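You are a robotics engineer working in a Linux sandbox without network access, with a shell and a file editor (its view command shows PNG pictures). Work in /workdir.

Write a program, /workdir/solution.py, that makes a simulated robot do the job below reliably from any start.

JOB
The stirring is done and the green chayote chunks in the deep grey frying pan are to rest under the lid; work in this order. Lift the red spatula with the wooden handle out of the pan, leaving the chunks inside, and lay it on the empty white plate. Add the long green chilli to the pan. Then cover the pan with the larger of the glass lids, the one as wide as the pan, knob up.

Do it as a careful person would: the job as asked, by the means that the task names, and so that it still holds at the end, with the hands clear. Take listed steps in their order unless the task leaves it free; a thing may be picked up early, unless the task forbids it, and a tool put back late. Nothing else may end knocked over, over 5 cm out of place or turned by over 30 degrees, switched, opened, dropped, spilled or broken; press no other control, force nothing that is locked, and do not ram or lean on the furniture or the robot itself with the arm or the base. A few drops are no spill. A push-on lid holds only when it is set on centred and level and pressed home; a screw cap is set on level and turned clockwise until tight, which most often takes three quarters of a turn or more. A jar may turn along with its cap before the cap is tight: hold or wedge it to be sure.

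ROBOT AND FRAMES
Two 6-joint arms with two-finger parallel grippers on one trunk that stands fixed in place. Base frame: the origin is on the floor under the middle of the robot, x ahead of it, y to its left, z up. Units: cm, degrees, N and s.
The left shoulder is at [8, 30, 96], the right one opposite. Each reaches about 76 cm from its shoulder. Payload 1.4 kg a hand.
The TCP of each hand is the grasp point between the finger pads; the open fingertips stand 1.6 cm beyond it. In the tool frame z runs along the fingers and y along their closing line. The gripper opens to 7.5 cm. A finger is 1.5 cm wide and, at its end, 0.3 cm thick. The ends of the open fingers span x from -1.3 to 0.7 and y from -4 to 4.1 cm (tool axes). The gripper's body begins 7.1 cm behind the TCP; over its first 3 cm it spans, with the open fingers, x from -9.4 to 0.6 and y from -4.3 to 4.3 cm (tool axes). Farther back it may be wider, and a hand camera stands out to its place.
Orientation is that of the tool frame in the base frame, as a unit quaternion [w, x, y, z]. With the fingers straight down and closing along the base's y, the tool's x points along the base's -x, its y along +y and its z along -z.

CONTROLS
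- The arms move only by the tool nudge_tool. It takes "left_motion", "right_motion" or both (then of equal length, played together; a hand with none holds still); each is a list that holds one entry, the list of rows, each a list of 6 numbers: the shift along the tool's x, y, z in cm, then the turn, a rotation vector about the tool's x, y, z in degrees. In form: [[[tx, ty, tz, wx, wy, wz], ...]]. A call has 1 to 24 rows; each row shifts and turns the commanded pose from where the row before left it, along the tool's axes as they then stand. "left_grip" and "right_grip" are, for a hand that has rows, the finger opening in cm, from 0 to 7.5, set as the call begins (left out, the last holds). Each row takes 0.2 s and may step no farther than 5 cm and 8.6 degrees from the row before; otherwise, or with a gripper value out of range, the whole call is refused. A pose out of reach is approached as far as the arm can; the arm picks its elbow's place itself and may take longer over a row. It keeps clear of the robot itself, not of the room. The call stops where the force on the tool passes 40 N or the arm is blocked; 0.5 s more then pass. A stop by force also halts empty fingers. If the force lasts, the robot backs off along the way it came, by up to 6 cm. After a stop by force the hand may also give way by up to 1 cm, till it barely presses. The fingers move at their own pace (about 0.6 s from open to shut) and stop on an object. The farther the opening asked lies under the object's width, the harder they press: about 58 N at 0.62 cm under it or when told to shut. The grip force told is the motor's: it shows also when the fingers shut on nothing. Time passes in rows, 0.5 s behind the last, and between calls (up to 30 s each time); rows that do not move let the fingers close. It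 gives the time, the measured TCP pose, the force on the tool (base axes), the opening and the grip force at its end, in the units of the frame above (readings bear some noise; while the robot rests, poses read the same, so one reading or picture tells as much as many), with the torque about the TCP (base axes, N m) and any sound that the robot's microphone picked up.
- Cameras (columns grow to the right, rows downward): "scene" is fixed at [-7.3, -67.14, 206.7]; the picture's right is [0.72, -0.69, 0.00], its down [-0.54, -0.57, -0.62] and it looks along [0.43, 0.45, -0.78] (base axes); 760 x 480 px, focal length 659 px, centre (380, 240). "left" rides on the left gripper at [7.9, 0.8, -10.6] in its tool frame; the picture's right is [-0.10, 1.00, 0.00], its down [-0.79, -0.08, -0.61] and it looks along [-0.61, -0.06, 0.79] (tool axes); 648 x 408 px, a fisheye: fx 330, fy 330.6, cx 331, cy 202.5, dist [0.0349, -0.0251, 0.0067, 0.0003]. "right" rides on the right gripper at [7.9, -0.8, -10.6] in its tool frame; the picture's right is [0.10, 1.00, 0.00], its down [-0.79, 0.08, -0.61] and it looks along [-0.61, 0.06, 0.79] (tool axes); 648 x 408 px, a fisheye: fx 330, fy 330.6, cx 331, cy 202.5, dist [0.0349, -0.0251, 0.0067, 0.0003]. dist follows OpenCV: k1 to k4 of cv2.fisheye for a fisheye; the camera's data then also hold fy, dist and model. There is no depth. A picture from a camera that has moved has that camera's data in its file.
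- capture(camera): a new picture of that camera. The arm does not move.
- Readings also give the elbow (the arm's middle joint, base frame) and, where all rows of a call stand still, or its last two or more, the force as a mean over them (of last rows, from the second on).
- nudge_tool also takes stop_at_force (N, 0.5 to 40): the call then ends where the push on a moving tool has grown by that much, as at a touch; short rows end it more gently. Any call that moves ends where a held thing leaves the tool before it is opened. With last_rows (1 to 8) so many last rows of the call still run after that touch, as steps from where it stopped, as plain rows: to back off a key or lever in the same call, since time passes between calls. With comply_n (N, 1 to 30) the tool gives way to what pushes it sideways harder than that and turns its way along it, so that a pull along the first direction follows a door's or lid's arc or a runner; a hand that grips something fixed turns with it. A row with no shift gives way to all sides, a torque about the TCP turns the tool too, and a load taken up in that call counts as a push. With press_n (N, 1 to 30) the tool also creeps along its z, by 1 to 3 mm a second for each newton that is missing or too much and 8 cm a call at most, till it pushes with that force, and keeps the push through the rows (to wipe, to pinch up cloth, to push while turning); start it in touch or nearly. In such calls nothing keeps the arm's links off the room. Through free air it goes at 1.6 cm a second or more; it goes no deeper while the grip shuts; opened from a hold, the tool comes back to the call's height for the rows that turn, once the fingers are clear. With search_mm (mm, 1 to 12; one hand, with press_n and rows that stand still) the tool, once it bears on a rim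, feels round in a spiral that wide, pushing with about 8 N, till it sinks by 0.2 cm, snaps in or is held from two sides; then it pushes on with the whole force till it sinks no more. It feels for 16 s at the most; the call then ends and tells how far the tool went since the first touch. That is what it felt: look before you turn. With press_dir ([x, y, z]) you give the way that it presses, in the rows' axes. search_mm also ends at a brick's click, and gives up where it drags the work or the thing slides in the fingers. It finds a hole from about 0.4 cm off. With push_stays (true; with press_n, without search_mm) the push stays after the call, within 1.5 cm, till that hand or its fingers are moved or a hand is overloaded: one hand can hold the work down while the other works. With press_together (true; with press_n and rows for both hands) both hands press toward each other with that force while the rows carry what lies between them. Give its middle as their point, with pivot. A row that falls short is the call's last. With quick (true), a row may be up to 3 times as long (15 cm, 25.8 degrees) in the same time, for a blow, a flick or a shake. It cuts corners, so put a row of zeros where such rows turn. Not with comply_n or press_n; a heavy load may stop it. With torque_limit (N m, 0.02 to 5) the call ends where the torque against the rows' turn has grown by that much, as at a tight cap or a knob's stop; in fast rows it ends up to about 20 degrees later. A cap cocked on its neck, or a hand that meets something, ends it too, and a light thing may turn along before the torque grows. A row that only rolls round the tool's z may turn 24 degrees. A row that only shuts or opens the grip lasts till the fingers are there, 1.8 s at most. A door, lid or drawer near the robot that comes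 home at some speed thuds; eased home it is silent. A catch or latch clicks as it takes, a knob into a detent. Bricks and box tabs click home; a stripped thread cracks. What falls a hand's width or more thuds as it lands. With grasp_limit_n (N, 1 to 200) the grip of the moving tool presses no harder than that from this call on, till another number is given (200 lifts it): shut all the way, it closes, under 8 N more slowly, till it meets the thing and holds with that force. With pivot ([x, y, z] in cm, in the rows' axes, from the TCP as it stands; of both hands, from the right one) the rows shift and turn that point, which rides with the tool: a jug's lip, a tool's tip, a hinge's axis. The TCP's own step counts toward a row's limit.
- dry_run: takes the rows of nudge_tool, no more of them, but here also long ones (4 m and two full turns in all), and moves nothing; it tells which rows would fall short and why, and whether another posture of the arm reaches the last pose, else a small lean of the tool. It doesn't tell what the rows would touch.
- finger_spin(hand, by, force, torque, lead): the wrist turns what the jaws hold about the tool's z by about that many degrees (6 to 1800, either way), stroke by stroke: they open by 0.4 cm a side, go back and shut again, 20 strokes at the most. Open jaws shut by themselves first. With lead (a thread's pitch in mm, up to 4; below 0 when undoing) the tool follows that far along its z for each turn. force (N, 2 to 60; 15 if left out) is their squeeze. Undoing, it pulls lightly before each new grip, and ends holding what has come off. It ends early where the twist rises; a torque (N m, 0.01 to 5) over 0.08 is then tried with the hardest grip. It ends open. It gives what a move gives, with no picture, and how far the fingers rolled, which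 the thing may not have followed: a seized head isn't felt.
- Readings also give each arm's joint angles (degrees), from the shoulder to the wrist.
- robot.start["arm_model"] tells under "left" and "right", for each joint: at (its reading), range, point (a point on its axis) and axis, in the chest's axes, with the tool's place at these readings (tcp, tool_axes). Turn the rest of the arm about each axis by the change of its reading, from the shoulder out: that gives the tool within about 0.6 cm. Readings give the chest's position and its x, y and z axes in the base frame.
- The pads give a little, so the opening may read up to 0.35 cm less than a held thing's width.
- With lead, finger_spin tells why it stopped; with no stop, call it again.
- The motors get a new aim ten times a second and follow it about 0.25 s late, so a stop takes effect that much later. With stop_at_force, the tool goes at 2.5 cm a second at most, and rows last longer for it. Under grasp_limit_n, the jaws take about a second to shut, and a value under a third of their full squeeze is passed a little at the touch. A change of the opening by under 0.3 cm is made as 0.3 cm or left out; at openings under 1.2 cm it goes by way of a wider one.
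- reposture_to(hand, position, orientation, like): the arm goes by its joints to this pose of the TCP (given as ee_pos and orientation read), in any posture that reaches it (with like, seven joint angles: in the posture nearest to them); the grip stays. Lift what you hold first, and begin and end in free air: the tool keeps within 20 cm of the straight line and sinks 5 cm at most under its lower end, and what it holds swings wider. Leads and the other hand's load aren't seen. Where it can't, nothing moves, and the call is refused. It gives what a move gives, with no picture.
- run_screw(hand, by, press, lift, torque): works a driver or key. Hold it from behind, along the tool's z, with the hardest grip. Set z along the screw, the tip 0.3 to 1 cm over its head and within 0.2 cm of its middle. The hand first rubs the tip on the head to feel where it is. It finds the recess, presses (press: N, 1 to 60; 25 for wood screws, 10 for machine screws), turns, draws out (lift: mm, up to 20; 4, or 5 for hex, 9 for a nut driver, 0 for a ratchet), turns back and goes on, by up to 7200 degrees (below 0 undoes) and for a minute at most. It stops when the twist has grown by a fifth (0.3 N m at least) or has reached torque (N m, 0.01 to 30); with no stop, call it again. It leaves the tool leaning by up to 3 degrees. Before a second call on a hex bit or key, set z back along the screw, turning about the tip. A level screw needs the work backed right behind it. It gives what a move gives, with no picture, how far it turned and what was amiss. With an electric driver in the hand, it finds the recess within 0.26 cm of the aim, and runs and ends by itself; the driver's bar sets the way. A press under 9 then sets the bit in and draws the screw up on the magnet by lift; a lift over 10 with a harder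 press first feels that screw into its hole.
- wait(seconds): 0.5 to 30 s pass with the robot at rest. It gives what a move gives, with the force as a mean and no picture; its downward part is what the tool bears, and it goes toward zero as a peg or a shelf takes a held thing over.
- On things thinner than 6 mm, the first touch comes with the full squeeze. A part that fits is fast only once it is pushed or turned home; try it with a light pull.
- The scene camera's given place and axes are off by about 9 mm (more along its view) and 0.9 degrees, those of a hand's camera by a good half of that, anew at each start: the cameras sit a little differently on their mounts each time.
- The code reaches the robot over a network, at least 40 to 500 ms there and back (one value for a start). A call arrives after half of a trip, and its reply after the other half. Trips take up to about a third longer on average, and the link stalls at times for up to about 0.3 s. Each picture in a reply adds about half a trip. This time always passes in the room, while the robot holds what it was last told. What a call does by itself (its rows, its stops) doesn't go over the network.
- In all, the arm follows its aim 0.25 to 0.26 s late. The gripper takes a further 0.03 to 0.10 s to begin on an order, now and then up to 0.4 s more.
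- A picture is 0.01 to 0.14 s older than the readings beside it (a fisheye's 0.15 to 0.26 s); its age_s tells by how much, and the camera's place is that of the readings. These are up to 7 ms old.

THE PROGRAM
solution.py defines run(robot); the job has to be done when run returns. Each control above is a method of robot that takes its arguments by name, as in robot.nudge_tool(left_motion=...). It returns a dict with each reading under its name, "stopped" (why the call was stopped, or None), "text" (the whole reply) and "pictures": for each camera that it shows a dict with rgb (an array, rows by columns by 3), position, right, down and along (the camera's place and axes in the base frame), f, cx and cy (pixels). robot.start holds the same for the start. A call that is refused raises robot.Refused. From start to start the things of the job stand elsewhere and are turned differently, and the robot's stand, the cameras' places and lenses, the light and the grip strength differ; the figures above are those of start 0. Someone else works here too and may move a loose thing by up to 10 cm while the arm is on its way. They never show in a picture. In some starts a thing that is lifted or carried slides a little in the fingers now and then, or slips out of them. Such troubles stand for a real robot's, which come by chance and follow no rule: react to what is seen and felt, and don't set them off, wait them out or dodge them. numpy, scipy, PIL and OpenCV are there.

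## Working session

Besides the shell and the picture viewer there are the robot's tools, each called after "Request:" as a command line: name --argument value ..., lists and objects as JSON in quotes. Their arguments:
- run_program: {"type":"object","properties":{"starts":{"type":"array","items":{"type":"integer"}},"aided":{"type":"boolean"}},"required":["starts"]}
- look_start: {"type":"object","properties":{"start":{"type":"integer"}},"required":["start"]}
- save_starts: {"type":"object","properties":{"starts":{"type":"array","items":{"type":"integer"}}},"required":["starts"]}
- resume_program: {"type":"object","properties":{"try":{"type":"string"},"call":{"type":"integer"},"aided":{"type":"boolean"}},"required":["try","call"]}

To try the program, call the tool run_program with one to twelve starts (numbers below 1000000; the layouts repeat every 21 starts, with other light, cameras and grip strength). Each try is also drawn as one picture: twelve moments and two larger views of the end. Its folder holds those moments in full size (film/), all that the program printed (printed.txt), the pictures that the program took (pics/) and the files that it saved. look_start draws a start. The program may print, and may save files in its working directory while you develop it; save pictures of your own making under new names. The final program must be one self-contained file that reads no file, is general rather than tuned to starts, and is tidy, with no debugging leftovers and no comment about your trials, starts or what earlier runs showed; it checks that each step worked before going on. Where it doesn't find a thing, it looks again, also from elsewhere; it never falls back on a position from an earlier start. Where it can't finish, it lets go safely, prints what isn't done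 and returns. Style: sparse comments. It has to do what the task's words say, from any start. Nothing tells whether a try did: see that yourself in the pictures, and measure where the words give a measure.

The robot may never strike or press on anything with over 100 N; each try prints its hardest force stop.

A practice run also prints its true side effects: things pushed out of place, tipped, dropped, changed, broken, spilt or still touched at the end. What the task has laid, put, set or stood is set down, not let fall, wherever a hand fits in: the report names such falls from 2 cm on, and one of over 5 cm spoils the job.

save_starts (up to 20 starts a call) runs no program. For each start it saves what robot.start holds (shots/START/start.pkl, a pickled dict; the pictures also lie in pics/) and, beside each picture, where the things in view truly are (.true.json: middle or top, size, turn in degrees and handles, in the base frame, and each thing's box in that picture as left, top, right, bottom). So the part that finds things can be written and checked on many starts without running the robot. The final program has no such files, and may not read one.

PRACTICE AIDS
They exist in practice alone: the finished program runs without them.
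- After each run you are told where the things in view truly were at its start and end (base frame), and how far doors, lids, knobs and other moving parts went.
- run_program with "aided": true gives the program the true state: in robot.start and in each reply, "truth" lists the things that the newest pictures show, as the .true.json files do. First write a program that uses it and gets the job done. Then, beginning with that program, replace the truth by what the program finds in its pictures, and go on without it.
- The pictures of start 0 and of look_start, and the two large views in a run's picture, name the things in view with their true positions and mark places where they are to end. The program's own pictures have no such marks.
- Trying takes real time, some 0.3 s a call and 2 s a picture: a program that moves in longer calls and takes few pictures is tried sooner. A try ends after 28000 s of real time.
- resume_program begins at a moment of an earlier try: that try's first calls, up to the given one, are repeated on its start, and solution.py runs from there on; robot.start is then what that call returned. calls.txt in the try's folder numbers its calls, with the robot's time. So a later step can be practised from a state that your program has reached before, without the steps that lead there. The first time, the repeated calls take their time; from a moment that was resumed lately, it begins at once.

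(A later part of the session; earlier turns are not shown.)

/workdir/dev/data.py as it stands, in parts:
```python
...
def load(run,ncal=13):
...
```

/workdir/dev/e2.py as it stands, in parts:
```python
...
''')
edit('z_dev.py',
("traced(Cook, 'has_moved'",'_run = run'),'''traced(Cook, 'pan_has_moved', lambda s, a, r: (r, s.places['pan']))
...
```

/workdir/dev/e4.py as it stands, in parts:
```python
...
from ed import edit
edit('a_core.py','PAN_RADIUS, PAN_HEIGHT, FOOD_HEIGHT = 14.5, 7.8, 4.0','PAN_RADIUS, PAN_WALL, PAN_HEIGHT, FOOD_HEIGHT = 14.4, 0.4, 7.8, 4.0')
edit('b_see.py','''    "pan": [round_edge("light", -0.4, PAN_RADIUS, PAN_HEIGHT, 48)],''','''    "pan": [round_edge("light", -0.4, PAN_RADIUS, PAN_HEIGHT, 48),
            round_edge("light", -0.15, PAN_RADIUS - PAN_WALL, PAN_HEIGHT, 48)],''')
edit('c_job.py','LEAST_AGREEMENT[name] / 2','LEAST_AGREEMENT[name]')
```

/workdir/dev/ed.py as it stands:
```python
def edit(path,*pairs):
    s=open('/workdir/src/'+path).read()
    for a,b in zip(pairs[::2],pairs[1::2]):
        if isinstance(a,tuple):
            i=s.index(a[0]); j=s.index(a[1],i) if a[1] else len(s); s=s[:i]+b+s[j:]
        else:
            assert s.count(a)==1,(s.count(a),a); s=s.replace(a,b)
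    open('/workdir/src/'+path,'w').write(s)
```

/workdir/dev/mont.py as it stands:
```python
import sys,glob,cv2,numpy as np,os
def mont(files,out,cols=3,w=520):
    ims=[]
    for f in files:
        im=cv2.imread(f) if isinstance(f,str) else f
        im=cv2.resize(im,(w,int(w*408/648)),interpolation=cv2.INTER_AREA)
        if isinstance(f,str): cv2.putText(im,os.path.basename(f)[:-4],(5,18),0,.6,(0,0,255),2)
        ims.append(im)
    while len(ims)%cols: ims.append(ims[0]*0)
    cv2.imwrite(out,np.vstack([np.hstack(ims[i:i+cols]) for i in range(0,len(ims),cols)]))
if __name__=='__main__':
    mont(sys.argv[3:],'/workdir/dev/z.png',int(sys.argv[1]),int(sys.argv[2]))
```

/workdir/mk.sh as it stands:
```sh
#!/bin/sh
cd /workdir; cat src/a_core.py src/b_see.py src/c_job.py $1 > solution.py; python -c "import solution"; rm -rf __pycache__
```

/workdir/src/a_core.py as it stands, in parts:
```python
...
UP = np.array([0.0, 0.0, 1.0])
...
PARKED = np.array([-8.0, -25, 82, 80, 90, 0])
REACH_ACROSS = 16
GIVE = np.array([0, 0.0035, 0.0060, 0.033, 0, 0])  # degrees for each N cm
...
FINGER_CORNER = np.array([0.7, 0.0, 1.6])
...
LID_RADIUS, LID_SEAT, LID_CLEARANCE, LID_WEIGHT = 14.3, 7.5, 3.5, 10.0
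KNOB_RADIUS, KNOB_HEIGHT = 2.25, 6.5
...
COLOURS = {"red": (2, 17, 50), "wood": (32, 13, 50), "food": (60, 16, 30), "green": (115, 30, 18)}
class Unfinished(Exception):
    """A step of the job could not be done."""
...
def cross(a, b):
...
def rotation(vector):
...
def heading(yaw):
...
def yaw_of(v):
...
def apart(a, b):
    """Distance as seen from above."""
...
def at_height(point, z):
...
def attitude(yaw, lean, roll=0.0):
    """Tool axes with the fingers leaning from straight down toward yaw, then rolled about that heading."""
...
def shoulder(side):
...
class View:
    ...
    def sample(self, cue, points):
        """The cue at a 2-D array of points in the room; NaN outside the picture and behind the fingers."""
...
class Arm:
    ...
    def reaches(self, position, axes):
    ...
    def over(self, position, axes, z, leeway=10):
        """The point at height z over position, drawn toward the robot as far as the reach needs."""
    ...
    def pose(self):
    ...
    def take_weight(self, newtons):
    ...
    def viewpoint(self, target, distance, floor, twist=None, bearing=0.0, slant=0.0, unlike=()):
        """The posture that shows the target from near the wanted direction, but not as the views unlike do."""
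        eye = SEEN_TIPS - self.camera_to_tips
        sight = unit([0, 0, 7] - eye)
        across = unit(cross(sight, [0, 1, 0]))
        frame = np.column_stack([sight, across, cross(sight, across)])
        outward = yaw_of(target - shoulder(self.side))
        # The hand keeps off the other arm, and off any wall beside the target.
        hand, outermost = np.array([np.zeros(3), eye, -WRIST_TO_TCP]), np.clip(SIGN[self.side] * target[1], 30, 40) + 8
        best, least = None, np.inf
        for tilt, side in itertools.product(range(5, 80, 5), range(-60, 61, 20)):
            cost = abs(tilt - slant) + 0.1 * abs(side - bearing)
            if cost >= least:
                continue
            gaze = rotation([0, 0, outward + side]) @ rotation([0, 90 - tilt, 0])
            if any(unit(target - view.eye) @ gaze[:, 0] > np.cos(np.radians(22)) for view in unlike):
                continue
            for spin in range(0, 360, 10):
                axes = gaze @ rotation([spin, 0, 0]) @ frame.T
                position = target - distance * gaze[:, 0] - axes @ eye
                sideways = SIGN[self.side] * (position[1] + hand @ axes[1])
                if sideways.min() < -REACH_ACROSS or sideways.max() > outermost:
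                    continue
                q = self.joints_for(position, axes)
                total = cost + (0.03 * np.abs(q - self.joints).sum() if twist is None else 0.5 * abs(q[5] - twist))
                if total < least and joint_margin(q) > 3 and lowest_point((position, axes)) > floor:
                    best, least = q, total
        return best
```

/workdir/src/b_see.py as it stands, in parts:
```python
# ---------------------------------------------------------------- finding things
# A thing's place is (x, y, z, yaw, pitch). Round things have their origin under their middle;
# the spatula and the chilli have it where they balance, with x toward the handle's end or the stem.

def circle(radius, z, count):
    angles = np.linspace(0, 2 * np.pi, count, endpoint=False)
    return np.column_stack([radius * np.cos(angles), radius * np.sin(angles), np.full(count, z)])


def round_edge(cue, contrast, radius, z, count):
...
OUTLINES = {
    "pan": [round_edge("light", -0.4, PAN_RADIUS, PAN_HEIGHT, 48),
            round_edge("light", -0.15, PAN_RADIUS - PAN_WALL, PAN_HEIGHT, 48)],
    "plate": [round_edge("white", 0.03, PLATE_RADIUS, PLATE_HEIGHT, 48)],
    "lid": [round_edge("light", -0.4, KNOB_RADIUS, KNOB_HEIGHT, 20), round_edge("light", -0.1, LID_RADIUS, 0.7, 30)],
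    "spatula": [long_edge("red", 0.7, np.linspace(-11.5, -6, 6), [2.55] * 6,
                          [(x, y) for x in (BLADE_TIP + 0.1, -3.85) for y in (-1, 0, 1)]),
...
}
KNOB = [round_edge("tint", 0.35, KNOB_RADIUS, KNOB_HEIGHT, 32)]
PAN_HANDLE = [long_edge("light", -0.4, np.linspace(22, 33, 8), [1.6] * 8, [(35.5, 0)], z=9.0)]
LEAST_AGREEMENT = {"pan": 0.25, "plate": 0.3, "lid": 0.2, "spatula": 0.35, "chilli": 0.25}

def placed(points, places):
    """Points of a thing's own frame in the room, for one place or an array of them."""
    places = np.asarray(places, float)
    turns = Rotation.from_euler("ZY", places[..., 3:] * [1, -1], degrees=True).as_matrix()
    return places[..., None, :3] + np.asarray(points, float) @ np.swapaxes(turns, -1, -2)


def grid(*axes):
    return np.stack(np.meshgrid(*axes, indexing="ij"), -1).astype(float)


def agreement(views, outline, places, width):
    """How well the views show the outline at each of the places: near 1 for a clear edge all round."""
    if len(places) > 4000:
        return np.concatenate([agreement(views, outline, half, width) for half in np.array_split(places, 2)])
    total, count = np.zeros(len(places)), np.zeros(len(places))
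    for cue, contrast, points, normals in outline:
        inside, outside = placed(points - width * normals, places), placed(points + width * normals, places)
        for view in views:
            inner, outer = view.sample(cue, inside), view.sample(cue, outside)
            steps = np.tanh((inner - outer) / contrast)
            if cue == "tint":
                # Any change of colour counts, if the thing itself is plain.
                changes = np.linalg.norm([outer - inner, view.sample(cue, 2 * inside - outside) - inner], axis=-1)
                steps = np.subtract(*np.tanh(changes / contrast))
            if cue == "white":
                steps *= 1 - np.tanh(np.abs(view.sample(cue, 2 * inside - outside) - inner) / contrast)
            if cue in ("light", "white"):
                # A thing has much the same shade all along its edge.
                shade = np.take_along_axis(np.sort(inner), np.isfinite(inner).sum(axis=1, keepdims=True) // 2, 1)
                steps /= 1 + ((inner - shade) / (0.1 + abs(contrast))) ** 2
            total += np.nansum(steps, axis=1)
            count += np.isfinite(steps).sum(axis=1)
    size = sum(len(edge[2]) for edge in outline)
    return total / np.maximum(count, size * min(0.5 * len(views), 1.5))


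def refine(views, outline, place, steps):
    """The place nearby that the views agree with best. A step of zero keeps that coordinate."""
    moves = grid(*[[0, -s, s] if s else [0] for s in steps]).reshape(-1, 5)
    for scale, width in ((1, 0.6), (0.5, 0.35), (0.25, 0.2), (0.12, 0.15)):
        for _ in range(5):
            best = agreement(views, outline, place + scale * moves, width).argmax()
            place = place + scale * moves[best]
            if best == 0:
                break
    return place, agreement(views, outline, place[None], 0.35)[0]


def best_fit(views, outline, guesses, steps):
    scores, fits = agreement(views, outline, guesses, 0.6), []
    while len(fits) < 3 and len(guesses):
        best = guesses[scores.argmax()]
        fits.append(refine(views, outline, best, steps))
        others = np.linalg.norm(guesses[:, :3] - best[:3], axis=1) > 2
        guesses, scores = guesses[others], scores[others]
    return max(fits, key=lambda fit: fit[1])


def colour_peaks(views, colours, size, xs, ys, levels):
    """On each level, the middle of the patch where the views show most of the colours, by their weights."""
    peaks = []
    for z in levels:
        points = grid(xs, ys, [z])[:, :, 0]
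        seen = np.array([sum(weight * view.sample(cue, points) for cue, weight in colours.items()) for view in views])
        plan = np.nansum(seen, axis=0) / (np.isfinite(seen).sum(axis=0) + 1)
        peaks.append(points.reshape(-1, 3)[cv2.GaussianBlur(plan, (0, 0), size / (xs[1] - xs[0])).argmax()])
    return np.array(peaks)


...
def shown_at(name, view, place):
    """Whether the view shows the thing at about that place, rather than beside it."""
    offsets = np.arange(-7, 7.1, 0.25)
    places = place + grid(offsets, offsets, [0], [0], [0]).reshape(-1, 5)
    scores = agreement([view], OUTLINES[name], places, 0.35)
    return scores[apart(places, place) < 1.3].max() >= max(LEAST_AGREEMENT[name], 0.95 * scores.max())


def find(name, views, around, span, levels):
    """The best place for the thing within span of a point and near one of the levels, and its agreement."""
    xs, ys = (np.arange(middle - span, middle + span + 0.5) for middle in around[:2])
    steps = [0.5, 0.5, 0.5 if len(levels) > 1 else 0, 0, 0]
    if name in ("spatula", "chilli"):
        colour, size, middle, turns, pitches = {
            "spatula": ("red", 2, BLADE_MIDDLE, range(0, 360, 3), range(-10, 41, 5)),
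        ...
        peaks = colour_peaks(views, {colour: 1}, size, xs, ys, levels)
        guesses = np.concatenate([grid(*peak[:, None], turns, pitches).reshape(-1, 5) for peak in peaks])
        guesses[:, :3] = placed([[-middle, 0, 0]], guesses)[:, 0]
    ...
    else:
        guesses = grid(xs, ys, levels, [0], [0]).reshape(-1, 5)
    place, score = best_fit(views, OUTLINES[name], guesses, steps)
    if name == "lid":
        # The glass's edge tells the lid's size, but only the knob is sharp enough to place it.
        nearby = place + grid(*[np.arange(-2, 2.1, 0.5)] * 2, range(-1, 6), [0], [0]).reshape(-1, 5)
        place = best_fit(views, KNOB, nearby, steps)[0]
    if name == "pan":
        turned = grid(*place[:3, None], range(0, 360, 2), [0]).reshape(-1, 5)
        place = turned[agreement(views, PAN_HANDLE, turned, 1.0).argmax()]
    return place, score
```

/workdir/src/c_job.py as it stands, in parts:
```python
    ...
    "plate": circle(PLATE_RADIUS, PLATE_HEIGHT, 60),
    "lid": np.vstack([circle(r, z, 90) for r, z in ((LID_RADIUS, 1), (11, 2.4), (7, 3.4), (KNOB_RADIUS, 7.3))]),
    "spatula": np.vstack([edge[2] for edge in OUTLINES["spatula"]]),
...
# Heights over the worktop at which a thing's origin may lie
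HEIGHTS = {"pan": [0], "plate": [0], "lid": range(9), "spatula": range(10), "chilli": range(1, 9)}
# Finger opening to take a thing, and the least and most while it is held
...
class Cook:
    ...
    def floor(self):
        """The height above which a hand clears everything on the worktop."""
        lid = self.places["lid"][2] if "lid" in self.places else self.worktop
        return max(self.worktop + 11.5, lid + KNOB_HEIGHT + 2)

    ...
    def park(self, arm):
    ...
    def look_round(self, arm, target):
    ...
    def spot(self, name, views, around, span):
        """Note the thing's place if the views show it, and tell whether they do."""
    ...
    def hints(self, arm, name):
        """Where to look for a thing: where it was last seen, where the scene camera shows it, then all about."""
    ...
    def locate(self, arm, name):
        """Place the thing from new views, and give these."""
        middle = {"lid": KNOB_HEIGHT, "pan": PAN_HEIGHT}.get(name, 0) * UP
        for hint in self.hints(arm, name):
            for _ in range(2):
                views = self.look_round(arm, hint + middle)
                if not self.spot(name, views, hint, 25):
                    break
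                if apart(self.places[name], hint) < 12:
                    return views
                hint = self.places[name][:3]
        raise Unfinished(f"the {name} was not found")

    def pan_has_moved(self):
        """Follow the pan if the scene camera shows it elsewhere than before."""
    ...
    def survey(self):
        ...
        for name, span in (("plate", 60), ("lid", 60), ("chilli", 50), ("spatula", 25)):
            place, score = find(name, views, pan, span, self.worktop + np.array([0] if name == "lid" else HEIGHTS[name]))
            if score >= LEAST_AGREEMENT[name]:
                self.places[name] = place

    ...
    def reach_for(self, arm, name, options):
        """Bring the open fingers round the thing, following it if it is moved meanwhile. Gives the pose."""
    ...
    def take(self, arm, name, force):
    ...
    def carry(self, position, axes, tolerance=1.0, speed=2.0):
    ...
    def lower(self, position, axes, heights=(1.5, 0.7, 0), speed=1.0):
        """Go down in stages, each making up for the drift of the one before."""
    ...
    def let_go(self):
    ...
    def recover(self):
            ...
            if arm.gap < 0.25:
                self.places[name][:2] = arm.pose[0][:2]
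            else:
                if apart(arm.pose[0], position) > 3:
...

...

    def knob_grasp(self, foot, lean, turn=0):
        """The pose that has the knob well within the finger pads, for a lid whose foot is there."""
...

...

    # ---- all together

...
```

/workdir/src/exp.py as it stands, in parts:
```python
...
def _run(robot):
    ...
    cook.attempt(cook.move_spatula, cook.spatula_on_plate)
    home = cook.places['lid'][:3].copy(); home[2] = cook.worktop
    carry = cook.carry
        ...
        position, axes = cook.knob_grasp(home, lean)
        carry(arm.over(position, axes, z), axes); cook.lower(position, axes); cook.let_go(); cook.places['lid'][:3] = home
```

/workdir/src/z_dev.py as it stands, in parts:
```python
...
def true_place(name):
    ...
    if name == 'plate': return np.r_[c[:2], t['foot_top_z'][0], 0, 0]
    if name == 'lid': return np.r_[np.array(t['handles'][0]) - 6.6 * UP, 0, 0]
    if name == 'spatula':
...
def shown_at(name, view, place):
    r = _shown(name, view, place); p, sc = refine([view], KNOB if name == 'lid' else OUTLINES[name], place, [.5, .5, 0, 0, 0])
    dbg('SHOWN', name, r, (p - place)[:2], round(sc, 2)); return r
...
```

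```bash
cd /workdir && python - <<'E'
import sys; sys.path.insert(0,'dev')
from ed import edit
edit('b_see.py',
('# A thing\'s place is','def circle'),
'''# A thing's place is (x, y, z, yaw, pitch). The pan and the plate have their origin under their middle, the lid in
# its knob, and the spatula and the chilli where they balance, with x toward the handle's end or the stem.

''',
('    "lid": [round_edge("light"','    "spatula": [long'),
'''    "lid": [round_edge("tint", 0.35, KNOB_RADIUS, 0, 32), round_edge("line", 0.2, LID_RADIUS, 0.7 - KNOB_HEIGHT, 64)],
''',
'KNOB = [round_edge("tint", 0.35, KNOB_RADIUS, KNOB_HEIGHT, 32)]\n','',
'"lid": 0.2,','"lid": 0.3,',
('def agreement(','    size = sum(len'),
'''def edge_strength(view, cue, contrast, inside, outside):
    """How clearly the view shows an edge between each pair of points: 1 at most, NaN where it cannot tell."""
    def change(a, b):
        return np.tanh(np.linalg.norm(view.sample("tint", a) - view.sample("tint", b), axis=-1) / contrast)

    deeper = 2 * inside - outside
    if cue == "tint":
        # Any change of colour counts, if the thing itself is plain.
        return change(inside, outside) - change(inside, deeper)
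    if cue == "line":
        middle, along = (inside + outside) / 2, np.cross(UP, outside - inside) / 2
        return change(inside, outside) - change(middle - along, middle + along)
    inner = view.sample(cue, inside)
    steps = np.tanh((inner - view.sample(cue, outside)) / contrast)
    if cue == "white":
        steps *= 1 - np.tanh(np.abs(view.sample(cue, deeper) - inner) / contrast)
    if cue not in COLOURS:
        # A thing has much the same shade all along its edge.
        shade = np.take_along_axis(np.sort(inner), np.isfinite(inner).sum(axis=1, keepdims=True) // 2, 1)
        steps /= 1 + ((inner - shade) / (0.1 + abs(contrast))) ** 2
    return steps


def agreement(views, outline, places, width):
    """How well the views show the outline at each of the places: near 1 for a clear edge all round."""
    if len(places) > 4000:
        return np.concatenate([agreement(views, outline, half, width) for half in np.array_split(places, 2)])
    total, count = np.zeros(len(places)), np.zeros(len(places))
    for cue, contrast, points, normals in outline:
        inside, outside = placed(points - width * normals, places), placed(points + width * normals, places)
        for view in views:
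            steps = edge_strength(view, cue, contrast, inside, outside)
            total += np.nansum(steps, axis=1)
            count += np.isfinite(steps).sum(axis=1)
''',
'    return place, agreement(views, outline, place[None], 0.35)[0]\n','    return place\n',
('def best_fit(','def colour_peaks'),
'''def best_fits(views, outline, guesses, steps, count):
    """The best few of the guesses that lie apart from each other, refined."""
    scores, fits = agreement(views, outline, guesses, 0.6), []
    while len(fits) < count and len(guesses):
        best = guesses[scores.argmax()]
        fits.append(refine(views, outline, best, steps))
        others = np.linalg.norm(guesses[:, :3] - best[:3], axis=1) > 2
        guesses, scores = guesses[others], scores[others]
    return np.array(fits)


def turned(points, yaws, pitches):
    """All places at one of the points with one of the yaws and pitches."""
    return np.concatenate([grid(*point[:3, None], yaws, pitches).reshape(-1, 5) for point in points])


''',
'guesses = np.concatenate([grid(*peak[:, None], turns, pitches).reshape(-1, 5) for peak in peaks])','guesses = turned(peaks, turns, pitches)',
('    place, score = best_fit(views, OUTLINES',None),
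'''    if name == "lid":
        # The knob places the lid; the glass's edge tells its size and, roughly, how it is tipped.
        knobs = best_fits(views, OUTLINES[name][:1], guesses, steps, 8)
        places = turned(knobs, range(0, 360, 8), range(0, 33, 2)) if len(levels) > 1 else knobs
    else:
        places = best_fits(views, OUTLINES[name], guesses, steps, 3)
    scores = agreement(views, OUTLINES[name], places, 0.35)
    place = places[scores.argmax()]
    if name == "lid" and place[4] < 10:
        place[3:] = 0
    if name == "pan":
        places = turned([place], range(0, 360, 2), [0])
        place = places[agreement(views, PAN_HANDLE, places, 1.0).argmax()]
    return place, scores.max()
''')
edit('a_core.py',"if sideways.min() < -REACH_ACROSS or sideways.max() > outermost:","if position[0] < REACH_NEAREST or sideways.min() < -REACH_ACROSS or sideways.max() > outermost:",
"REACH_ACROSS = 16","REACH_NEAREST, REACH_ACROSS = 25, 16",
"# The hand keeps off the other arm, and off any wall beside the target.","# The hand keeps off the trunk, the other arm and any wall beside the target.")
edit('c_job.py',
'''    "lid": np.vstack([circle(r, z, 90) for r, z in ((LID_RADIUS, 1), (11, 2.4), (7, 3.4), (KNOB_RADIUS, 7.3))]),''',
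'''    "lid": np.vstack([circle(r, z, 90) for r, z in ((LID_RADIUS, -5.5), (11, -4.1), (7, -3.1), (KNOB_RADIUS, 0.8))]),''',
'"lid": range(9),','"lid": KNOB_HEIGHT + np.arange(9),',
'''        lid = self.places["lid"][2] if "lid" in self.places else self.worktop
        return max(self.worktop + 11.5, lid + KNOB_HEIGHT + 2)''',
'''        knob = self.places["lid"][2] if "lid" in self.places else self.worktop
        return max(self.worktop + 11.5, knob + 2)''',
('        middle = {"lid": KNOB_HEIGHT','        raise Unfinished(f"the {name} was not found")'),
'''        for hint in self.hints(arm, name):
            for _ in range(2):
                views = self.look_round(arm, hint)
                if not self.spot(name, views, hint, 25):
                    break
                if np.linalg.norm(self.places[name][:3] - hint) < 8:
                    return views
                hint = self.places[name][:3]
''',
'''            place, score = find(name, views, pan, span, self.worktop + np.array([0] if name == "lid" else HEIGHTS[name]))
''','''            heights = HEIGHTS[name][:1] if name == "lid" else HEIGHTS[name]
            place, score = find(name, views, pan, span, self.worktop + np.array(heights))
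''',
'''                self.places[name][:2] = arm.pose[0][:2]
''','''                self.places[name][:3] = at_height(arm.pose[0], self.worktop + max(HEIGHTS[name]))
''',
('    def knob_grasp','    # ---- all together'),
'''    def knob_grasp(self, lid, lean, turn=0):
        """The pose that has the knob well within the finger pads, for a lid at that place."""
        axes = tipping(lid) @ attitude(yaw_of(lid[:3] - shoulder("left")) + turn, lean)
        return placed([-2.3 * UP], lid)[0] - axes @ FINGER_CORNER, axes

    @property
    def lid_seat(self):
        return np.r_[self.places["pan"][:3] + (LID_SEAT + KNOB_HEIGHT) * UP, 0, 0]

    def lid_grasps(self):
        for lean, turn in itertools.product(range(30, 67, 2), range(-45, 46, 15)):
            seat, axes = self.knob_grasp(self.lid_seat, lean)
            if self.left.reaches(seat + LID_CLEARANCE * UP, axes):
                yield lean + 0.2 * abs(turn), *self.knob_grasp(self.places["lid"], lean, turn)

    def move_lid(self):
        arm = self.left
        self.locate(arm, "lid")
        position, grasp = self.reach_for(arm, "lid", self.lid_grasps)
        lid = self.places["lid"]
        axes = tipping(lid).T @ grasp
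        lean = np.degrees(np.arccos(-axes[2, 2]))
        # A lid that sits a little askew in the pan tips so that its edge is farther off than its knob.
        askew = at_height(lid - self.lid_seat, 0)
        beyond = -0.4 * askew if np.linalg.norm(askew) < 2 and not lid[4] else np.zeros(3)
        self.take(arm, "lid", 200)
        arm.take_weight(LID_WEIGHT)
        height = self.knob_grasp(self.lid_seat, lean)[0][2] + LID_CLEARANCE
        self.carry(position + 2 * UP, grasp, 1.5, 0.8)
        self.carry(arm.over(position, axes, height), axes, 0.7, 1.2)
        for _ in range(3):
            position, axes = self.knob_grasp(self.lid_seat, lean)
            self.carry(arm.over(position + beyond, axes, height), axes)
            if not self.pan_has_moved():
                break
        self.lower(position + beyond, axes, (2.6, 1.9, 1.3, 0.8, 0), 0.25)
        self.let_go()
        self.places["lid"] = self.lid_seat

    def lid_on_pan(self):
        self.locate(self.left, "lid")
        self.park(self.left)
        self.pan_has_moved()
        lid, seat = self.places["lid"], self.lid_seat
        return apart(lid, seat) < 1 and abs(lid[2] - seat[2]) < 1.3 and not lid[4]

''')
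edit('b_see.py','def grid(*axes):','''def tipping(place):
    """The turn that tips a level thing by the place's pitch."""
    return rotation(place[4] * cross(heading(place[3]), UP))


def grid(*axes):''')
edit('z_dev.py',"np.array(t['handles'][0]) - 6.6 * UP, 0, 0]","np.array(t['handles'][0]) - .1 * UP, 0, t['tilt']]",
"p, sc = refine([view], KNOB if name == 'lid' else OUTLINES[name], place, [.5, .5, 0, 0, 0])","p = refine([view], OUTLINES[name], place, [.5, .5, 0, 0, 0]); sc = agreement([view], OUTLINES[name], p[None], .35)[0]")
edit('exp.py',"home = cook.places['lid'][:3].copy(); home[2] = cook.worktop","home = cook.places['lid'].copy()","cook.places['lid'][:3] = home","cook.places['lid'] = home.copy()")
E
cat > dev/l3.py <<'E'
import sys,time; sys.path.insert(0,'/workdir/dev')
from data import *
D=pickle.load(open('/tmp/lid.pkl','rb')); R={}; last=None
for run,kind,vs,t,pan in D:
    if kind not in sys.argv[1].split(','): continue
    h=np.array(t['handles'][0])-[0,0,.1]; t0=time.time()
    state='tilt' if t['tilt']>8 else 'pan' if h[2]>100 else 'flat'
    if kind=='l':
        o=np.arange(-7,7.1,.25); P=last+grid(o,o,[0],[0],[0]).reshape(-1,5); sc=agreement(vs,OUTLINES['lid'],P,.35); near=apart(P,last)<1.3
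        moved=apart(last,h)>2
        R.setdefault((kind,state,'moved' if moved else ''),[]).append((sc[near].max(),sc[~near].max(),apart(P[sc.argmax()],last),shown_at('lid',vs[0],last)))
    else:
        a,sp,lv={'S':(pan,60,[96.5]),'s':([55,0],60,[96.5]),'lll':(h+[2.4,-3.3,0],25,96.5+np.arange(9))}[kind]
        p,s=find('lid',vs,a,sp,lv); last=p
        R.setdefault((kind,state),[]).append((s,*(p[:3]-h),p[4]-t['tilt'],time.time()-t0))
        if np.linalg.norm(p[:3]-h)>(1.2 if kind!='s' else 6) or (p[4]>0)!=(state=='tilt'): print(run,kind,h,t['tilt'],p,round(s,2))
    for v in vs: v.cues={}
for k,L in R.items():
    print(k,len(L),*np.quantile(np.array(L,float),[0,.1,.5,1],axis=0))
E
(python dev/l3.py S,s > /tmp/a.txt) & python dev/l3.py lll,l; wait; cat /tmp/a.txt
```

```text
012_start10 lll [ 53.4   2.  104.4] 2 [ 80.8   14.88 101.12  24.    16.  ] 0.21
012_start11 lll [ 58.1   2.2 104.4] 2 [ 48.38 -11.85  97.88   0.     0.  ] 0.17
012_start14 lll [ 53.1  -3.  104.4] 1 [48.06 -9.61 95.63  0.    0.  ] 0.16
012_start2 lll [ 53.2   1.9 104.4] 1 [47.85 -3.9  97.06  0.   26.  ] 0.19
012_start6 lll [ 54.2  -3.3 104.4] 5 [ 33.16   6.9   99.5  160.    32.  ] 0.14
012_start7 lll [ 58.2   2.3 104.4] 2 [ 49.35 -24.88 105.06 320.    10.  ] 0.16
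012_start9 lll [ 48.1   2.3 104.4] 2 [63.44  8.5  99.88 48.   18.  ] 0.13
013_start18 lll [ 53.1   6.9 104.3] 2 [ 50.19 -17.71  99.5    0.     0.  ] 0.16
013_start19 lll [ 52.8   6.8 104.4] 1 [47.26 -0.01 95.06  0.    0.  ] 0.2
013_start25 lll [ 53.4   1.8 104.4] 2 [ 46.55 -28.24  98.5   24.    20.  ] 0.17
013_start37 lll [ 48.    1.9 104. ] 0 [ 38.21  -2.71  97.81 344.    16.  ] 0.17
014_start21 lll [ 53.    6.9 104. ] 0 [ 32.59  17.23  97.57 208.    32.  ] 0.15
014_start23 lll [ 53.2   1.8 104.4] 2 [81.66 17.   98.69  0.    0.  ] 0.21
014_start27 lll [ 53.   -3.2 104.4] 2 [ 64.35  -0.81  96.93 304.    20.  ] 0.14
014_start31 lll [ 53.3   1.7 104.4] 2 [ 48.2  -27.4   99.51  40.    12.  ] 0.13
014_start32 lll [ 58.    1.9 104. ] 0 [ 49.28   8.92  99.93 328.    30.  ] 0.15
016_start3 lll [ 58.3  22.9 100.5] 19 [ 54.95  24.41  98.94 344.    26.  ] 0.22
016_start3 lll [ 57.   -4.2 104.4] 8 [ 67.59  -7.75  97.06 144.    12.  ] 0.18
016_start3 lll [ 57.   -4.2 104.4] 8 [ 78.27  10.5  103.63  40.    24.  ] 0.19
016_start3 lll [ 57.8  -3.6 104.4] 4 [ 49.7  -10.96  98.56 296.    16.  ] 0.19
('lll', 'flat') 49 [ 0.56 -0.16 -0.05 -0.25  0.    1.91] [ 0.58 -0.1  -0.05 -0.18  0.    2.2 ] [0.62 0.15 0.19 0.13 0.   2.43] [0.67 0.83 0.39 0.38 0.   3.42]
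('l', 'flat', '') 49 [0.25 0.23 0.   0.  ] [0.32 0.24 0.25 0.  ] [0.52 0.26 0.5  1.  ] [0.68 0.43 6.88 1.  ]
('lll', 'pan') 34 [  0.13 -21.04 -30.04  -9.34  -7.     1.91] [  0.14  -9.46 -21.44  -7.34  -2.     2.1 ] [ 0.21  0.4  -0.05 -2.02  0.    2.36] [ 0.57 28.46 15.2   0.66 32.    3.75]
('l', 'flat', 'moved') 7 [0.13 0.51 2.85 0.  ] [0.17 0.53 2.95 0.  ] [0.22 0.61 4.27 0.  ] [0.25 0.69 6.43 0.  ]
('lll', 'tilt') 10 [ 0.22 -3.35 -0.36 -1.56 -5.    1.95] [ 0.35 -0.09 -0.19 -0.85 -5.    1.95] [ 0.43  0.34 -0.05 -0.45 -0.5   2.21] [ 0.51  0.46  1.51 -0.12  7.    2.58]
('l', 'tilt', 'moved') 1 [0.   0.06 9.55 0.  ] [0.   0.06 9.55 0.  ] [0.   0.06 9.55 0.  ] [0.   0.06 9.55 0.  ]
('l', 'tilt', '') 10 [0.   0.   1.03 0.  ] [0.   0.   1.53 0.  ] [0.01 0.11 7.04 0.  ] [0.31 0.29 9.9  1.  ]
('l', 'pan', 'moved') 2 [0.08 0.25 3.95 0.  ] [0.09 0.25 4.11 0.  ] [0.13 0.25 4.75 0.  ] [0.18 0.25 5.55 0.  ]
('l', 'pan', '') 3 [0.17 0.24 0.56 0.  ] [0.2  0.25 0.98 0.2 ] [0.3  0.28 2.66 1.  ] [0.34 0.31 4.1  1.  ]
012_start14 s [54.  30.  96.5] 0 [ 48.12 -10.12  96.5    0.     0.  ] 0.34
012_start2 s [54.  35.  96.5] 0 [106.19 -17.26  96.5    0.     0.  ] 0.25
013_start18 s [54.  40.  96.5] 0 [49.19  0.32 96.5   0.    0.  ] 0.34
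013_start25 s [54.  35.  96.5] 0 [50.75 -2.19 96.5   0.    0.  ] 0.28
014_start30 s [49.  35.  96.5] 0 [83.88 16.44 96.5   0.    0.  ] 0.33
016_start33 s [54.  40.  96.5] 0 [47.19  1.06 96.5   0.    0.  ] 0.27
('S', 'flat') 31 [ 0.3  -0.06 -0.12  0.    0.    3.58] [0.35 0.06 0.07 0.   0.   4.21] [0.41 0.37 0.26 0.   0.   4.58] [0.52 0.75 0.51 0.   0.   6.7 ]
('s', 'flat') 31 [  0.25  -6.81 -52.26   0.     0.     0.17] [  0.33  -3.31 -38.94   0.     0.     0.18] [ 0.47 -0.69 -1.    0.    0.    0.2 ] [ 0.6  52.19  3.31  0.    0.    0.37]
```

```bash
cd /workdir && cat > dev/l4.py <<'E'
import sys,time; sys.path.insert(0,'/workdir/dev')
from data import *
D=pickle.load(open('/tmp/lid.pkl','rb')); R={}
rng=np.random.default_rng(0)
def disc(vs,P):
    out={}
    I=P[:,None,:3]+np.vstack([circle(1.4,0,8),[[0,0,0]]]); O=P[:,None,:3]+circle(3.1,0,16); cnt=0
    for v in vs:
        i,o=v.sample('tint',I),v.sample('tint',O); m=i.mean(1,keepdims=True)
        sd=np.linalg.norm(i-m,axis=-1).mean(1); ch=np.nan_to_num(np.tanh(np.linalg.norm(o-m,axis=-1)/.35),nan=.5).mean(1); br=np.nan_to_num(np.tanh((o-m).mean(-1)/.25),nan=.5).mean(1)
        cnt=cnt+np.isfinite(sd)
        for k,x in {'disc':ch*(1-np.tanh(sd/.2)),'dark':br*(1-np.tanh(sd/.2))}.items(): out[k]=out.get(k,0)+np.nan_to_num(x)
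    return {k:x/np.maximum(cnt,min(.5*len(vs),1.5)) for k,x in out.items()}
for run,kind,vs,t,pan in D:
    h=np.array(t['handles'][0])-[0,0,.1]
    state='tilt' if t['tilt']>8 else 'pan' if h[2]>100 else 'flat'
    if kind=='l' or (kind=='lll' and state=='flat') or kind=='S': continue
    a,sp,lv={'S':(pan,60,[96.5]),'s':([55,0],60,[96.5]),'lll':(h+rng.uniform(-3,3,3),25,96.5+np.arange(9))}[kind]
    g=grid(np.arange(a[0]-sp,a[0]+sp),np.arange(a[1]-sp,a[1]+sp),lv,[0],[0]).reshape(-1,5)
    K=OUTLINES['lid'][:1]; Kd=[round_edge('light',-.4,KNOB_RADIUS,0,20)]
    S_={'t.6':agreement(vs,K,g,.6),'t.4':agreement(vs,K,g,.4),'t+l':agreement(vs,K+Kd,g,.6),'full':agreement(vs,OUTLINES['lid'],g,.6),**disc(vs,g)}
    for k,sc in S_.items():
        G=g; rank=0
        while rank<60:
            b=G[sc.argmax()]
            if np.linalg.norm(b[:3]-h)<(2 if kind!='s' else 6): break
            o=np.linalg.norm(G[:,:3]-b[:3],axis=1)>2; G,sc=G[o],sc[o]; rank+=1
        R.setdefault((kind,state,k),[]).append(rank)
    for v in vs: v.cues={}
for k,L in sorted(R.items()): print(k,sorted(L)[-12:])
E
python dev/l4.py
```

```text
('lll', 'pan', 'dark') [51, 53, 57, 60, 60, 60, 60, 60, 60, 60, 60, 60]
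('lll', 'pan', 'disc') [60, 60, 60, 60, 60, 60, 60, 60, 60, 60, 60, 60]
('lll', 'pan', 'full') [0, 0, 0, 0, 0, 0, 0, 0, 0, 0, 0, 1]
('lll', 'pan', 't+l') [1, 2, 2, 2, 2, 2, 2, 3, 4, 7, 8, 11]
('lll', 'pan', 't.4') [1, 2, 3, 3, 4, 4, 5, 7, 7, 14, 16, 29]
('lll', 'pan', 't.6') [14, 14, 18, 20, 20, 28, 34, 34, 37, 51, 52, 60]
('lll', 'tilt', 'dark') [0, 0, 0, 0, 0, 0, 0, 0, 1, 8]
('lll', 'tilt', 'disc') [0, 0, 0, 0, 0, 0, 0, 1, 2, 60]
('lll', 'tilt', 'full') [0, 0, 1, 2, 2, 3, 3, 8, 10, 16]
('lll', 'tilt', 't+l') [0, 0, 0, 0, 0, 0, 0, 0, 0, 2]
('lll', 'tilt', 't.4') [0, 0, 0, 0, 0, 0, 0, 0, 0, 20]
('lll', 'tilt', 't.6') [0, 0, 0, 0, 0, 0, 0, 0, 0, 11]
('s', 'flat', 'dark') [1, 2, 2, 21, 26, 30, 35, 58, 60, 60, 60, 60]
('s', 'flat', 'disc') [1, 3, 3, 20, 36, 49, 57, 60, 60, 60, 60, 60]
('s', 'flat', 'full') [0, 0, 0, 0, 0, 0, 0, 0, 0, 0, 0, 0]
('s', 'flat', 't+l') [0, 0, 0, 0, 0, 1, 1, 1, 2, 3, 3, 5]
('s', 'flat', 't.4') [1, 1, 1, 1, 2, 2, 3, 3, 4, 6, 12, 60]
('s', 'flat', 't.6') [1, 1, 1, 2, 2, 4, 9, 12, 14, 17, 39, 41]
```

```bash
cd /workdir && python - <<'E'
import sys; sys.path.insert(0,'dev')
from ed import edit
edit('b_see.py',
'PAN_HANDLE = ','DARK_KNOB = [OUTLINES["lid"][0], round_edge("light", -0.4, KNOB_RADIUS, 0, 20)]\nPAN_HANDLE = ',
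('    if name == "lid":\n        # The knob places','    scores = agreement(views, OUTLINES[name], places, 0.35)\n    place = places'),
'''    places = best_fits(views, OUTLINES[name], guesses, steps, 3)
    if name == "lid":
        # The knob places the lid; the glass's edge tells its size and, roughly, how it is tipped.
        knobs = [refine(views, DARK_KNOB[:1], place, steps)
                 for place in (*places, *best_fits(views, DARK_KNOB, guesses, steps, 6))]
        places = turned(knobs, range(0, 360, 8), range(0, 33, 2)) if len(levels) > 1 else np.array(knobs)
''',
'''    scores = agreement([view], OUTLINES[name], places, 0.35)''','''    scores = agreement([view], DARK_KNOB if name == "lid" else OUTLINES[name], places, 0.35)''')
E
sed -i "s/sc=agreement(vs,OUTLINES\['lid'\],P,.35)/sc=agreement(vs,DARK_KNOB,P,.35)/" dev/l3.py
(python dev/l3.py S,s > /tmp/a.txt) & python dev/l3.py lll,l; wait; cat /tmp/a.txt
```

```text
Still running in the background as job /tmp/bash_jobs.1000/b31f6d494fef (pid 6285).
```

```bash
cat /tmp/bash_jobs.1000/b31f6d494fef/stdout /tmp/bash_jobs.1000/b31f6d494fef/stderr
```

```text
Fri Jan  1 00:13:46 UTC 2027
016_start3 lll [ 58.3  22.9 100.5] 19 [ 58.89  -3.78 103.37   0.     0.  ] 0.44
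016_start3 lll [ 58.3  22.9 100.5] 19 [ 58.39  -3.73 102.8    0.     0.  ] 0.43
016_start3 lll [ 56.4  16.1 101.2] 23 [ 58.55  -2.57 103.87   0.     0.  ] 0.47
016_start33 lll [ 53.4  29.  100.7] 20 [ 53.42   4.32 102.25   0.     0.  ] 0.45
016_start33 lll [ 53.4  29.  100.7] 20 [ 52.24   6.08 103.81   0.     0.  ] 0.44
016_start33 lll [ 53.4  29.  100.7] 20 [ 52.92   4.63 102.81   0.     0.  ] 0.44
('lll', 'flat') 49 [ 0.56 -0.16 -0.05 -0.19  0.    5.57] [ 0.59 -0.1  -0.05 -0.18  0.    6.17] [0.63 0.15 0.19 0.13 0.   7.27] [ 0.66  0.77  0.39  0.38  0.   11.1 ]
('l', 'flat', '') 49 [0.38 0.19 0.   0.  ] [0.4  0.21 0.2  0.  ] [0.51 0.24 0.5  1.  ] [0.67 0.62 7.08 1.  ]
('lll', 'pan') 34 [ 0.47  0.09 -0.3  -0.12 -8.    5.92] [ 0.51  0.21 -0.17  0.04 -4.7   6.17] [ 0.55  0.46  0.    0.27 -2.    7.22] [ 0.57  0.78  0.26  0.62  0.   12.  ]
('l', 'flat', 'moved') 7 [0.07 0.48 2.85 0.  ] [0.07 0.55 3.   0.  ] [0.14 0.64 4.19 0.  ] [0.2  0.7  6.67 0.  ]
('lll', 'tilt') 10 [  0.42  -1.16 -26.68  -0.62 -23.     5.97] [  0.43  -0.54 -26.63  -0.47 -20.3    5.98] [  0.44   0.34 -20.8    1.83 -19.     6.55] [ 0.51  2.15 -0.04  3.11  1.   10.15]
('l', 'tilt', 'moved') 7 [0.01 0.33 2.57 0.  ] [0.02 0.35 2.85 0.  ] [0.1  0.37 7.72 0.  ] [0.25 0.48 8.85 0.  ]
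('l', 'pan', '') 5 [0.29 0.38 1.   0.  ] [0.29 0.38 3.51 0.  ] [0.35 0.41 7.35 0.  ] [0.41 0.51 9.03 1.  ]
('l', 'tilt', '') 4 [0.   0.   0.79 0.  ] [0.   0.   1.03 0.  ] [0.22 0.24 5.74 0.  ] [0.5  0.51 9.9  1.  ]
012_start12 s [54.  40.  96.5] 0 [54.19  6.88 96.5   0.    0.  ] 0.41
('S', 'flat') 31 [ 0.3  -0.06 -0.12  0.    0.   14.6 ] [ 0.35  0.06  0.07  0.    0.   15.32] [ 0.41  0.37  0.25  0.    0.   17.08] [ 0.52  0.75  0.51  0.    0.   28.39]
('s', 'flat') 31 [  0.38  -3.31 -33.12   0.     0.     0.7 ] [ 0.41 -1.69 -3.69  0.    0.    0.75] [ 0.49 -0.44 -0.31  0.    0.    0.88] [0.6  3.5  3.31 0.   0.   1.64]
```

```bash
cd /workdir && python - <<'E'
import sys; sys.path.insert(0,'dev')
from ed import edit
edit('b_see.py',
('def turned(','def colour_peaks'),
'''def turned(point, yaws, pitches):
    return grid(*point[:3, None], yaws, pitches).reshape(-1, 5)


def best_turn(views, outline, point, yaws, pitches, width):
    places = turned(point, yaws, pitches)
    return places[agreement(views, outline, places, width).argmax()]


''',
'guesses = turned(peaks, turns, pitches)','guesses = np.concatenate([turned(peak, turns, pitches) for peak in peaks])',
('    scores = agreement([view], DARK_KNOB','def find('),
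'''    outline, share = (DARK_KNOB, 0.6) if name == "lid" else (OUTLINES[name], 0.95)
    scores = agreement([view], outline, places, 0.35)
    return scores[apart(places, place) < 1.3].max() >= max(LEAST_AGREEMENT[name], share * scores.max())


def fit_lid(views, guess, steps):
    """The knob places the lid; the glass's edge tells its size and, roughly, how it is tipped. Both must show."""
    knob, edge = OUTLINES["lid"]
    place = best_turn(views, [edge], refine(views, [knob], guess, steps), range(0, 360, 8), range(0, 33, 2), 0.35)
    score = min(agreement(views, [part], place[None], 0.35)[0] for part in (knob, edge))
    if place[4] < 10:
        place[3:] = 0
    return place, score


''',
('    if name == "lid":\n        # The knob places',None),
'''    if name == "lid":
        knobs = best_fits(views, DARK_KNOB, guesses, steps, 5) if len(levels) > 1 else []
        return max((fit_lid(views, guess, steps) for guess in (*places, *knobs)), key=lambda fit: fit[1])
    scores = agreement(views, OUTLINES[name], places, 0.35)
    place = places[scores.argmax()]
    if name == "pan":
        place = best_turn(views, PAN_HANDLE, place, range(0, 360, 2), [0], 1.0)
    return place, scores.max()
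''','"lid": 0.3,','"lid": 0.27,','0.7 - KNOB_HEIGHT, 64)','0.7 - KNOB_HEIGHT, 48)')
E
sed -i "s/if kind not in sys.argv\[1\].split(','): continue/if kind not in sys.argv[1].split(',') or (kind=='S' and run[:3]=='013'): continue/" dev/l3.py
export OMP_NUM_THREADS=1 OPENBLAS_NUM_THREADS=1; (timeout 560 python dev/l3.py S,s > /tmp/a.txt) & timeout 560 python dev/l3.py lll,l; wait; cat /tmp/a.txt
```

```text
012_start12 s [54.  40.  96.5] 0 [ 54.12  41.69  96.5  192.    10.  ] 0.47
012_start6 s [54.  30.  96.5] 0 [57.06 -0.31 96.5   0.    0.  ] 0.4
('S', 'flat') 22 [ 0.28 -0.06 -0.12  0.    0.    9.57] [ 0.34  0.13  0.07  0.    0.   10.38] [ 0.38  0.41  0.26  0.    0.   12.91] [ 0.47  0.75  0.5   0.    0.   20.15]
('s', 'flat') 31 [  0.34  -3.31 -30.31   0.     0.     0.42] [ 0.39 -1.62 -3.56  0.    0.    0.47] [ 0.47 -0.44 -0.19  0.    0.    0.72] [ 0.56  3.62  3.31  0.   10.    1.04]
```

```bash
cd /workdir && uptime; free -g | head -2; ps aux --sort=-%cpu | head -4 | cut -c1-150; sed -i "s/or (kind=='S' and run\[:3\]=='013')/or run[:3] not in sys.argv[2]/" dev/l3.py; (timeout 560 python dev/l3.py lll,l 016 > /tmp/a.txt) & timeout 560 python dev/l3.py lll,l 014; wait; cat /tmp/a.txt
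```

```text
 00:46:16 up 12:03,  0 users,  load average: 0.71, 1.63, 1.56
               total        used        free      shared  buff/cache   available
Mem:               3           0           3           0           0           3
USER       PID %CPU %MEM    VSZ   RSS TTY      STAT START   TIME COMMAND
root      6144  0.4  0.0      0     0 ?        I     2026   0:16 [kdamond.0]
root         1  0.3  0.3  65472 13628 ?        S<Ll  2026   2:16 /process_api --firecracker-init --addr 0.0.0.0:2024 --max-ws-buffer-size 32768 --bloc
('lll', 'flat') 13 [ 0.54 -0.1  -0.05 -0.19  0.    5.55] [ 0.55 -0.1  -0.02 -0.16  0.    5.65] [0.62 0.16 0.14 0.12 0.   6.17] [0.64 0.77 0.33 0.37 0.   8.25]
('l', 'flat', '') 18 [0.4 0.2 0.  1. ] [0.41 0.21 0.18 1.  ] [0.47 0.26 0.5  1.  ] [0.67 0.62 7.08 1.  ]
('lll', 'pan') 10 [ 0.42  0.15 -0.3  -0.12 -2.    5.11] [ 0.46  0.21 -0.19  0.02 -2.    5.45] [ 0.48  0.47 -0.05  0.19 -0.5   5.7 ] [0.53 0.83 0.27 0.63 0.   7.31]
('l', 'flat', 'moved') 2 [0.07 0.59 3.25 0.  ] [0.08 0.6  3.44 0.  ] [0.14 0.64 4.2  0.  ] [0.2  0.69 5.15 0.  ]
016_start3 lll [ 58.3  22.9 100.5] 19 [ 57.32  20.98 101.75   8.    16.  ] 0.14
016_start3 lll [ 58.3  22.9 100.5] 19 [ 59.2   23.1   96.69 272.    28.  ] 0.32
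('lll', 'flat') 9 [ 0.57  0.15  0.01 -0.3   0.    5.27] [ 0.57  0.15  0.06 -0.14  0.    5.52] [0.59 0.22 0.14 0.12 0.   6.63] [ 0.64  0.52  0.26  0.38  0.   10.48]
('l', 'flat', '') 8 [0.39 0.22 0.   1.  ] [0.4  0.28 0.18 1.  ] [0.43 0.4  0.53 1.  ] [0.65 0.53 6.49 1.  ]
('lll', 'tilt') 10 [ 0.14 -0.98 -1.92 -3.81 -3.    5.3 ] [ 0.3   0.1  -0.35 -1.02 -2.1   5.44] [ 0.39  0.37 -0.05 -0.35  1.    6.18] [0.48 0.9  0.2  1.25 9.   7.43]
('l', 'tilt', 'moved') 1 [0.  0.  9.9 0. ] [0.  0.  9.9 0. ] [0.  0.  9.9 0. ] [0.  0.  9.9 0. ]
('l', 'tilt', '') 10 [0.   0.   0.79 0.  ] [0.   0.   1.29 0.  ] [0.  0.  9.9 0. ] [0.5  0.51 9.9  1.  ]
('lll', 'pan') 5 [ 0.31  0.09 -0.11  0.03 -8.    5.3 ] [ 0.35  0.22 -0.09  0.11 -8.    5.37] [ 0.43  0.52 -0.05  0.35 -7.    5.54] [ 0.45  0.59  0.    0.47 -4.    8.1 ]
('l', 'pan', '') 5 [0.29 0.38 1.   1.  ] [0.29 0.38 3.51 1.  ] [0.35 0.41 7.35 1.  ] [0.41 0.51 9.03 1.  ]
('l', 'flat', 'moved') 1 [0.07 0.63 6.67 0.  ] [0.07 0.63 6.67 0.  ] [0.07 0.63 6.67 0.  ] [0.07 0.63 6.67 0.  ]
```

```bash
cd /workdir && sed -i 's/^FRACTIONS = .*/FRACTIONS = (0.3, 0.48, 0.62, 0.8)/' src/exp.py && ./mk.sh "src/z_dev.py src/exp.py"
```

```text
(no output)
```

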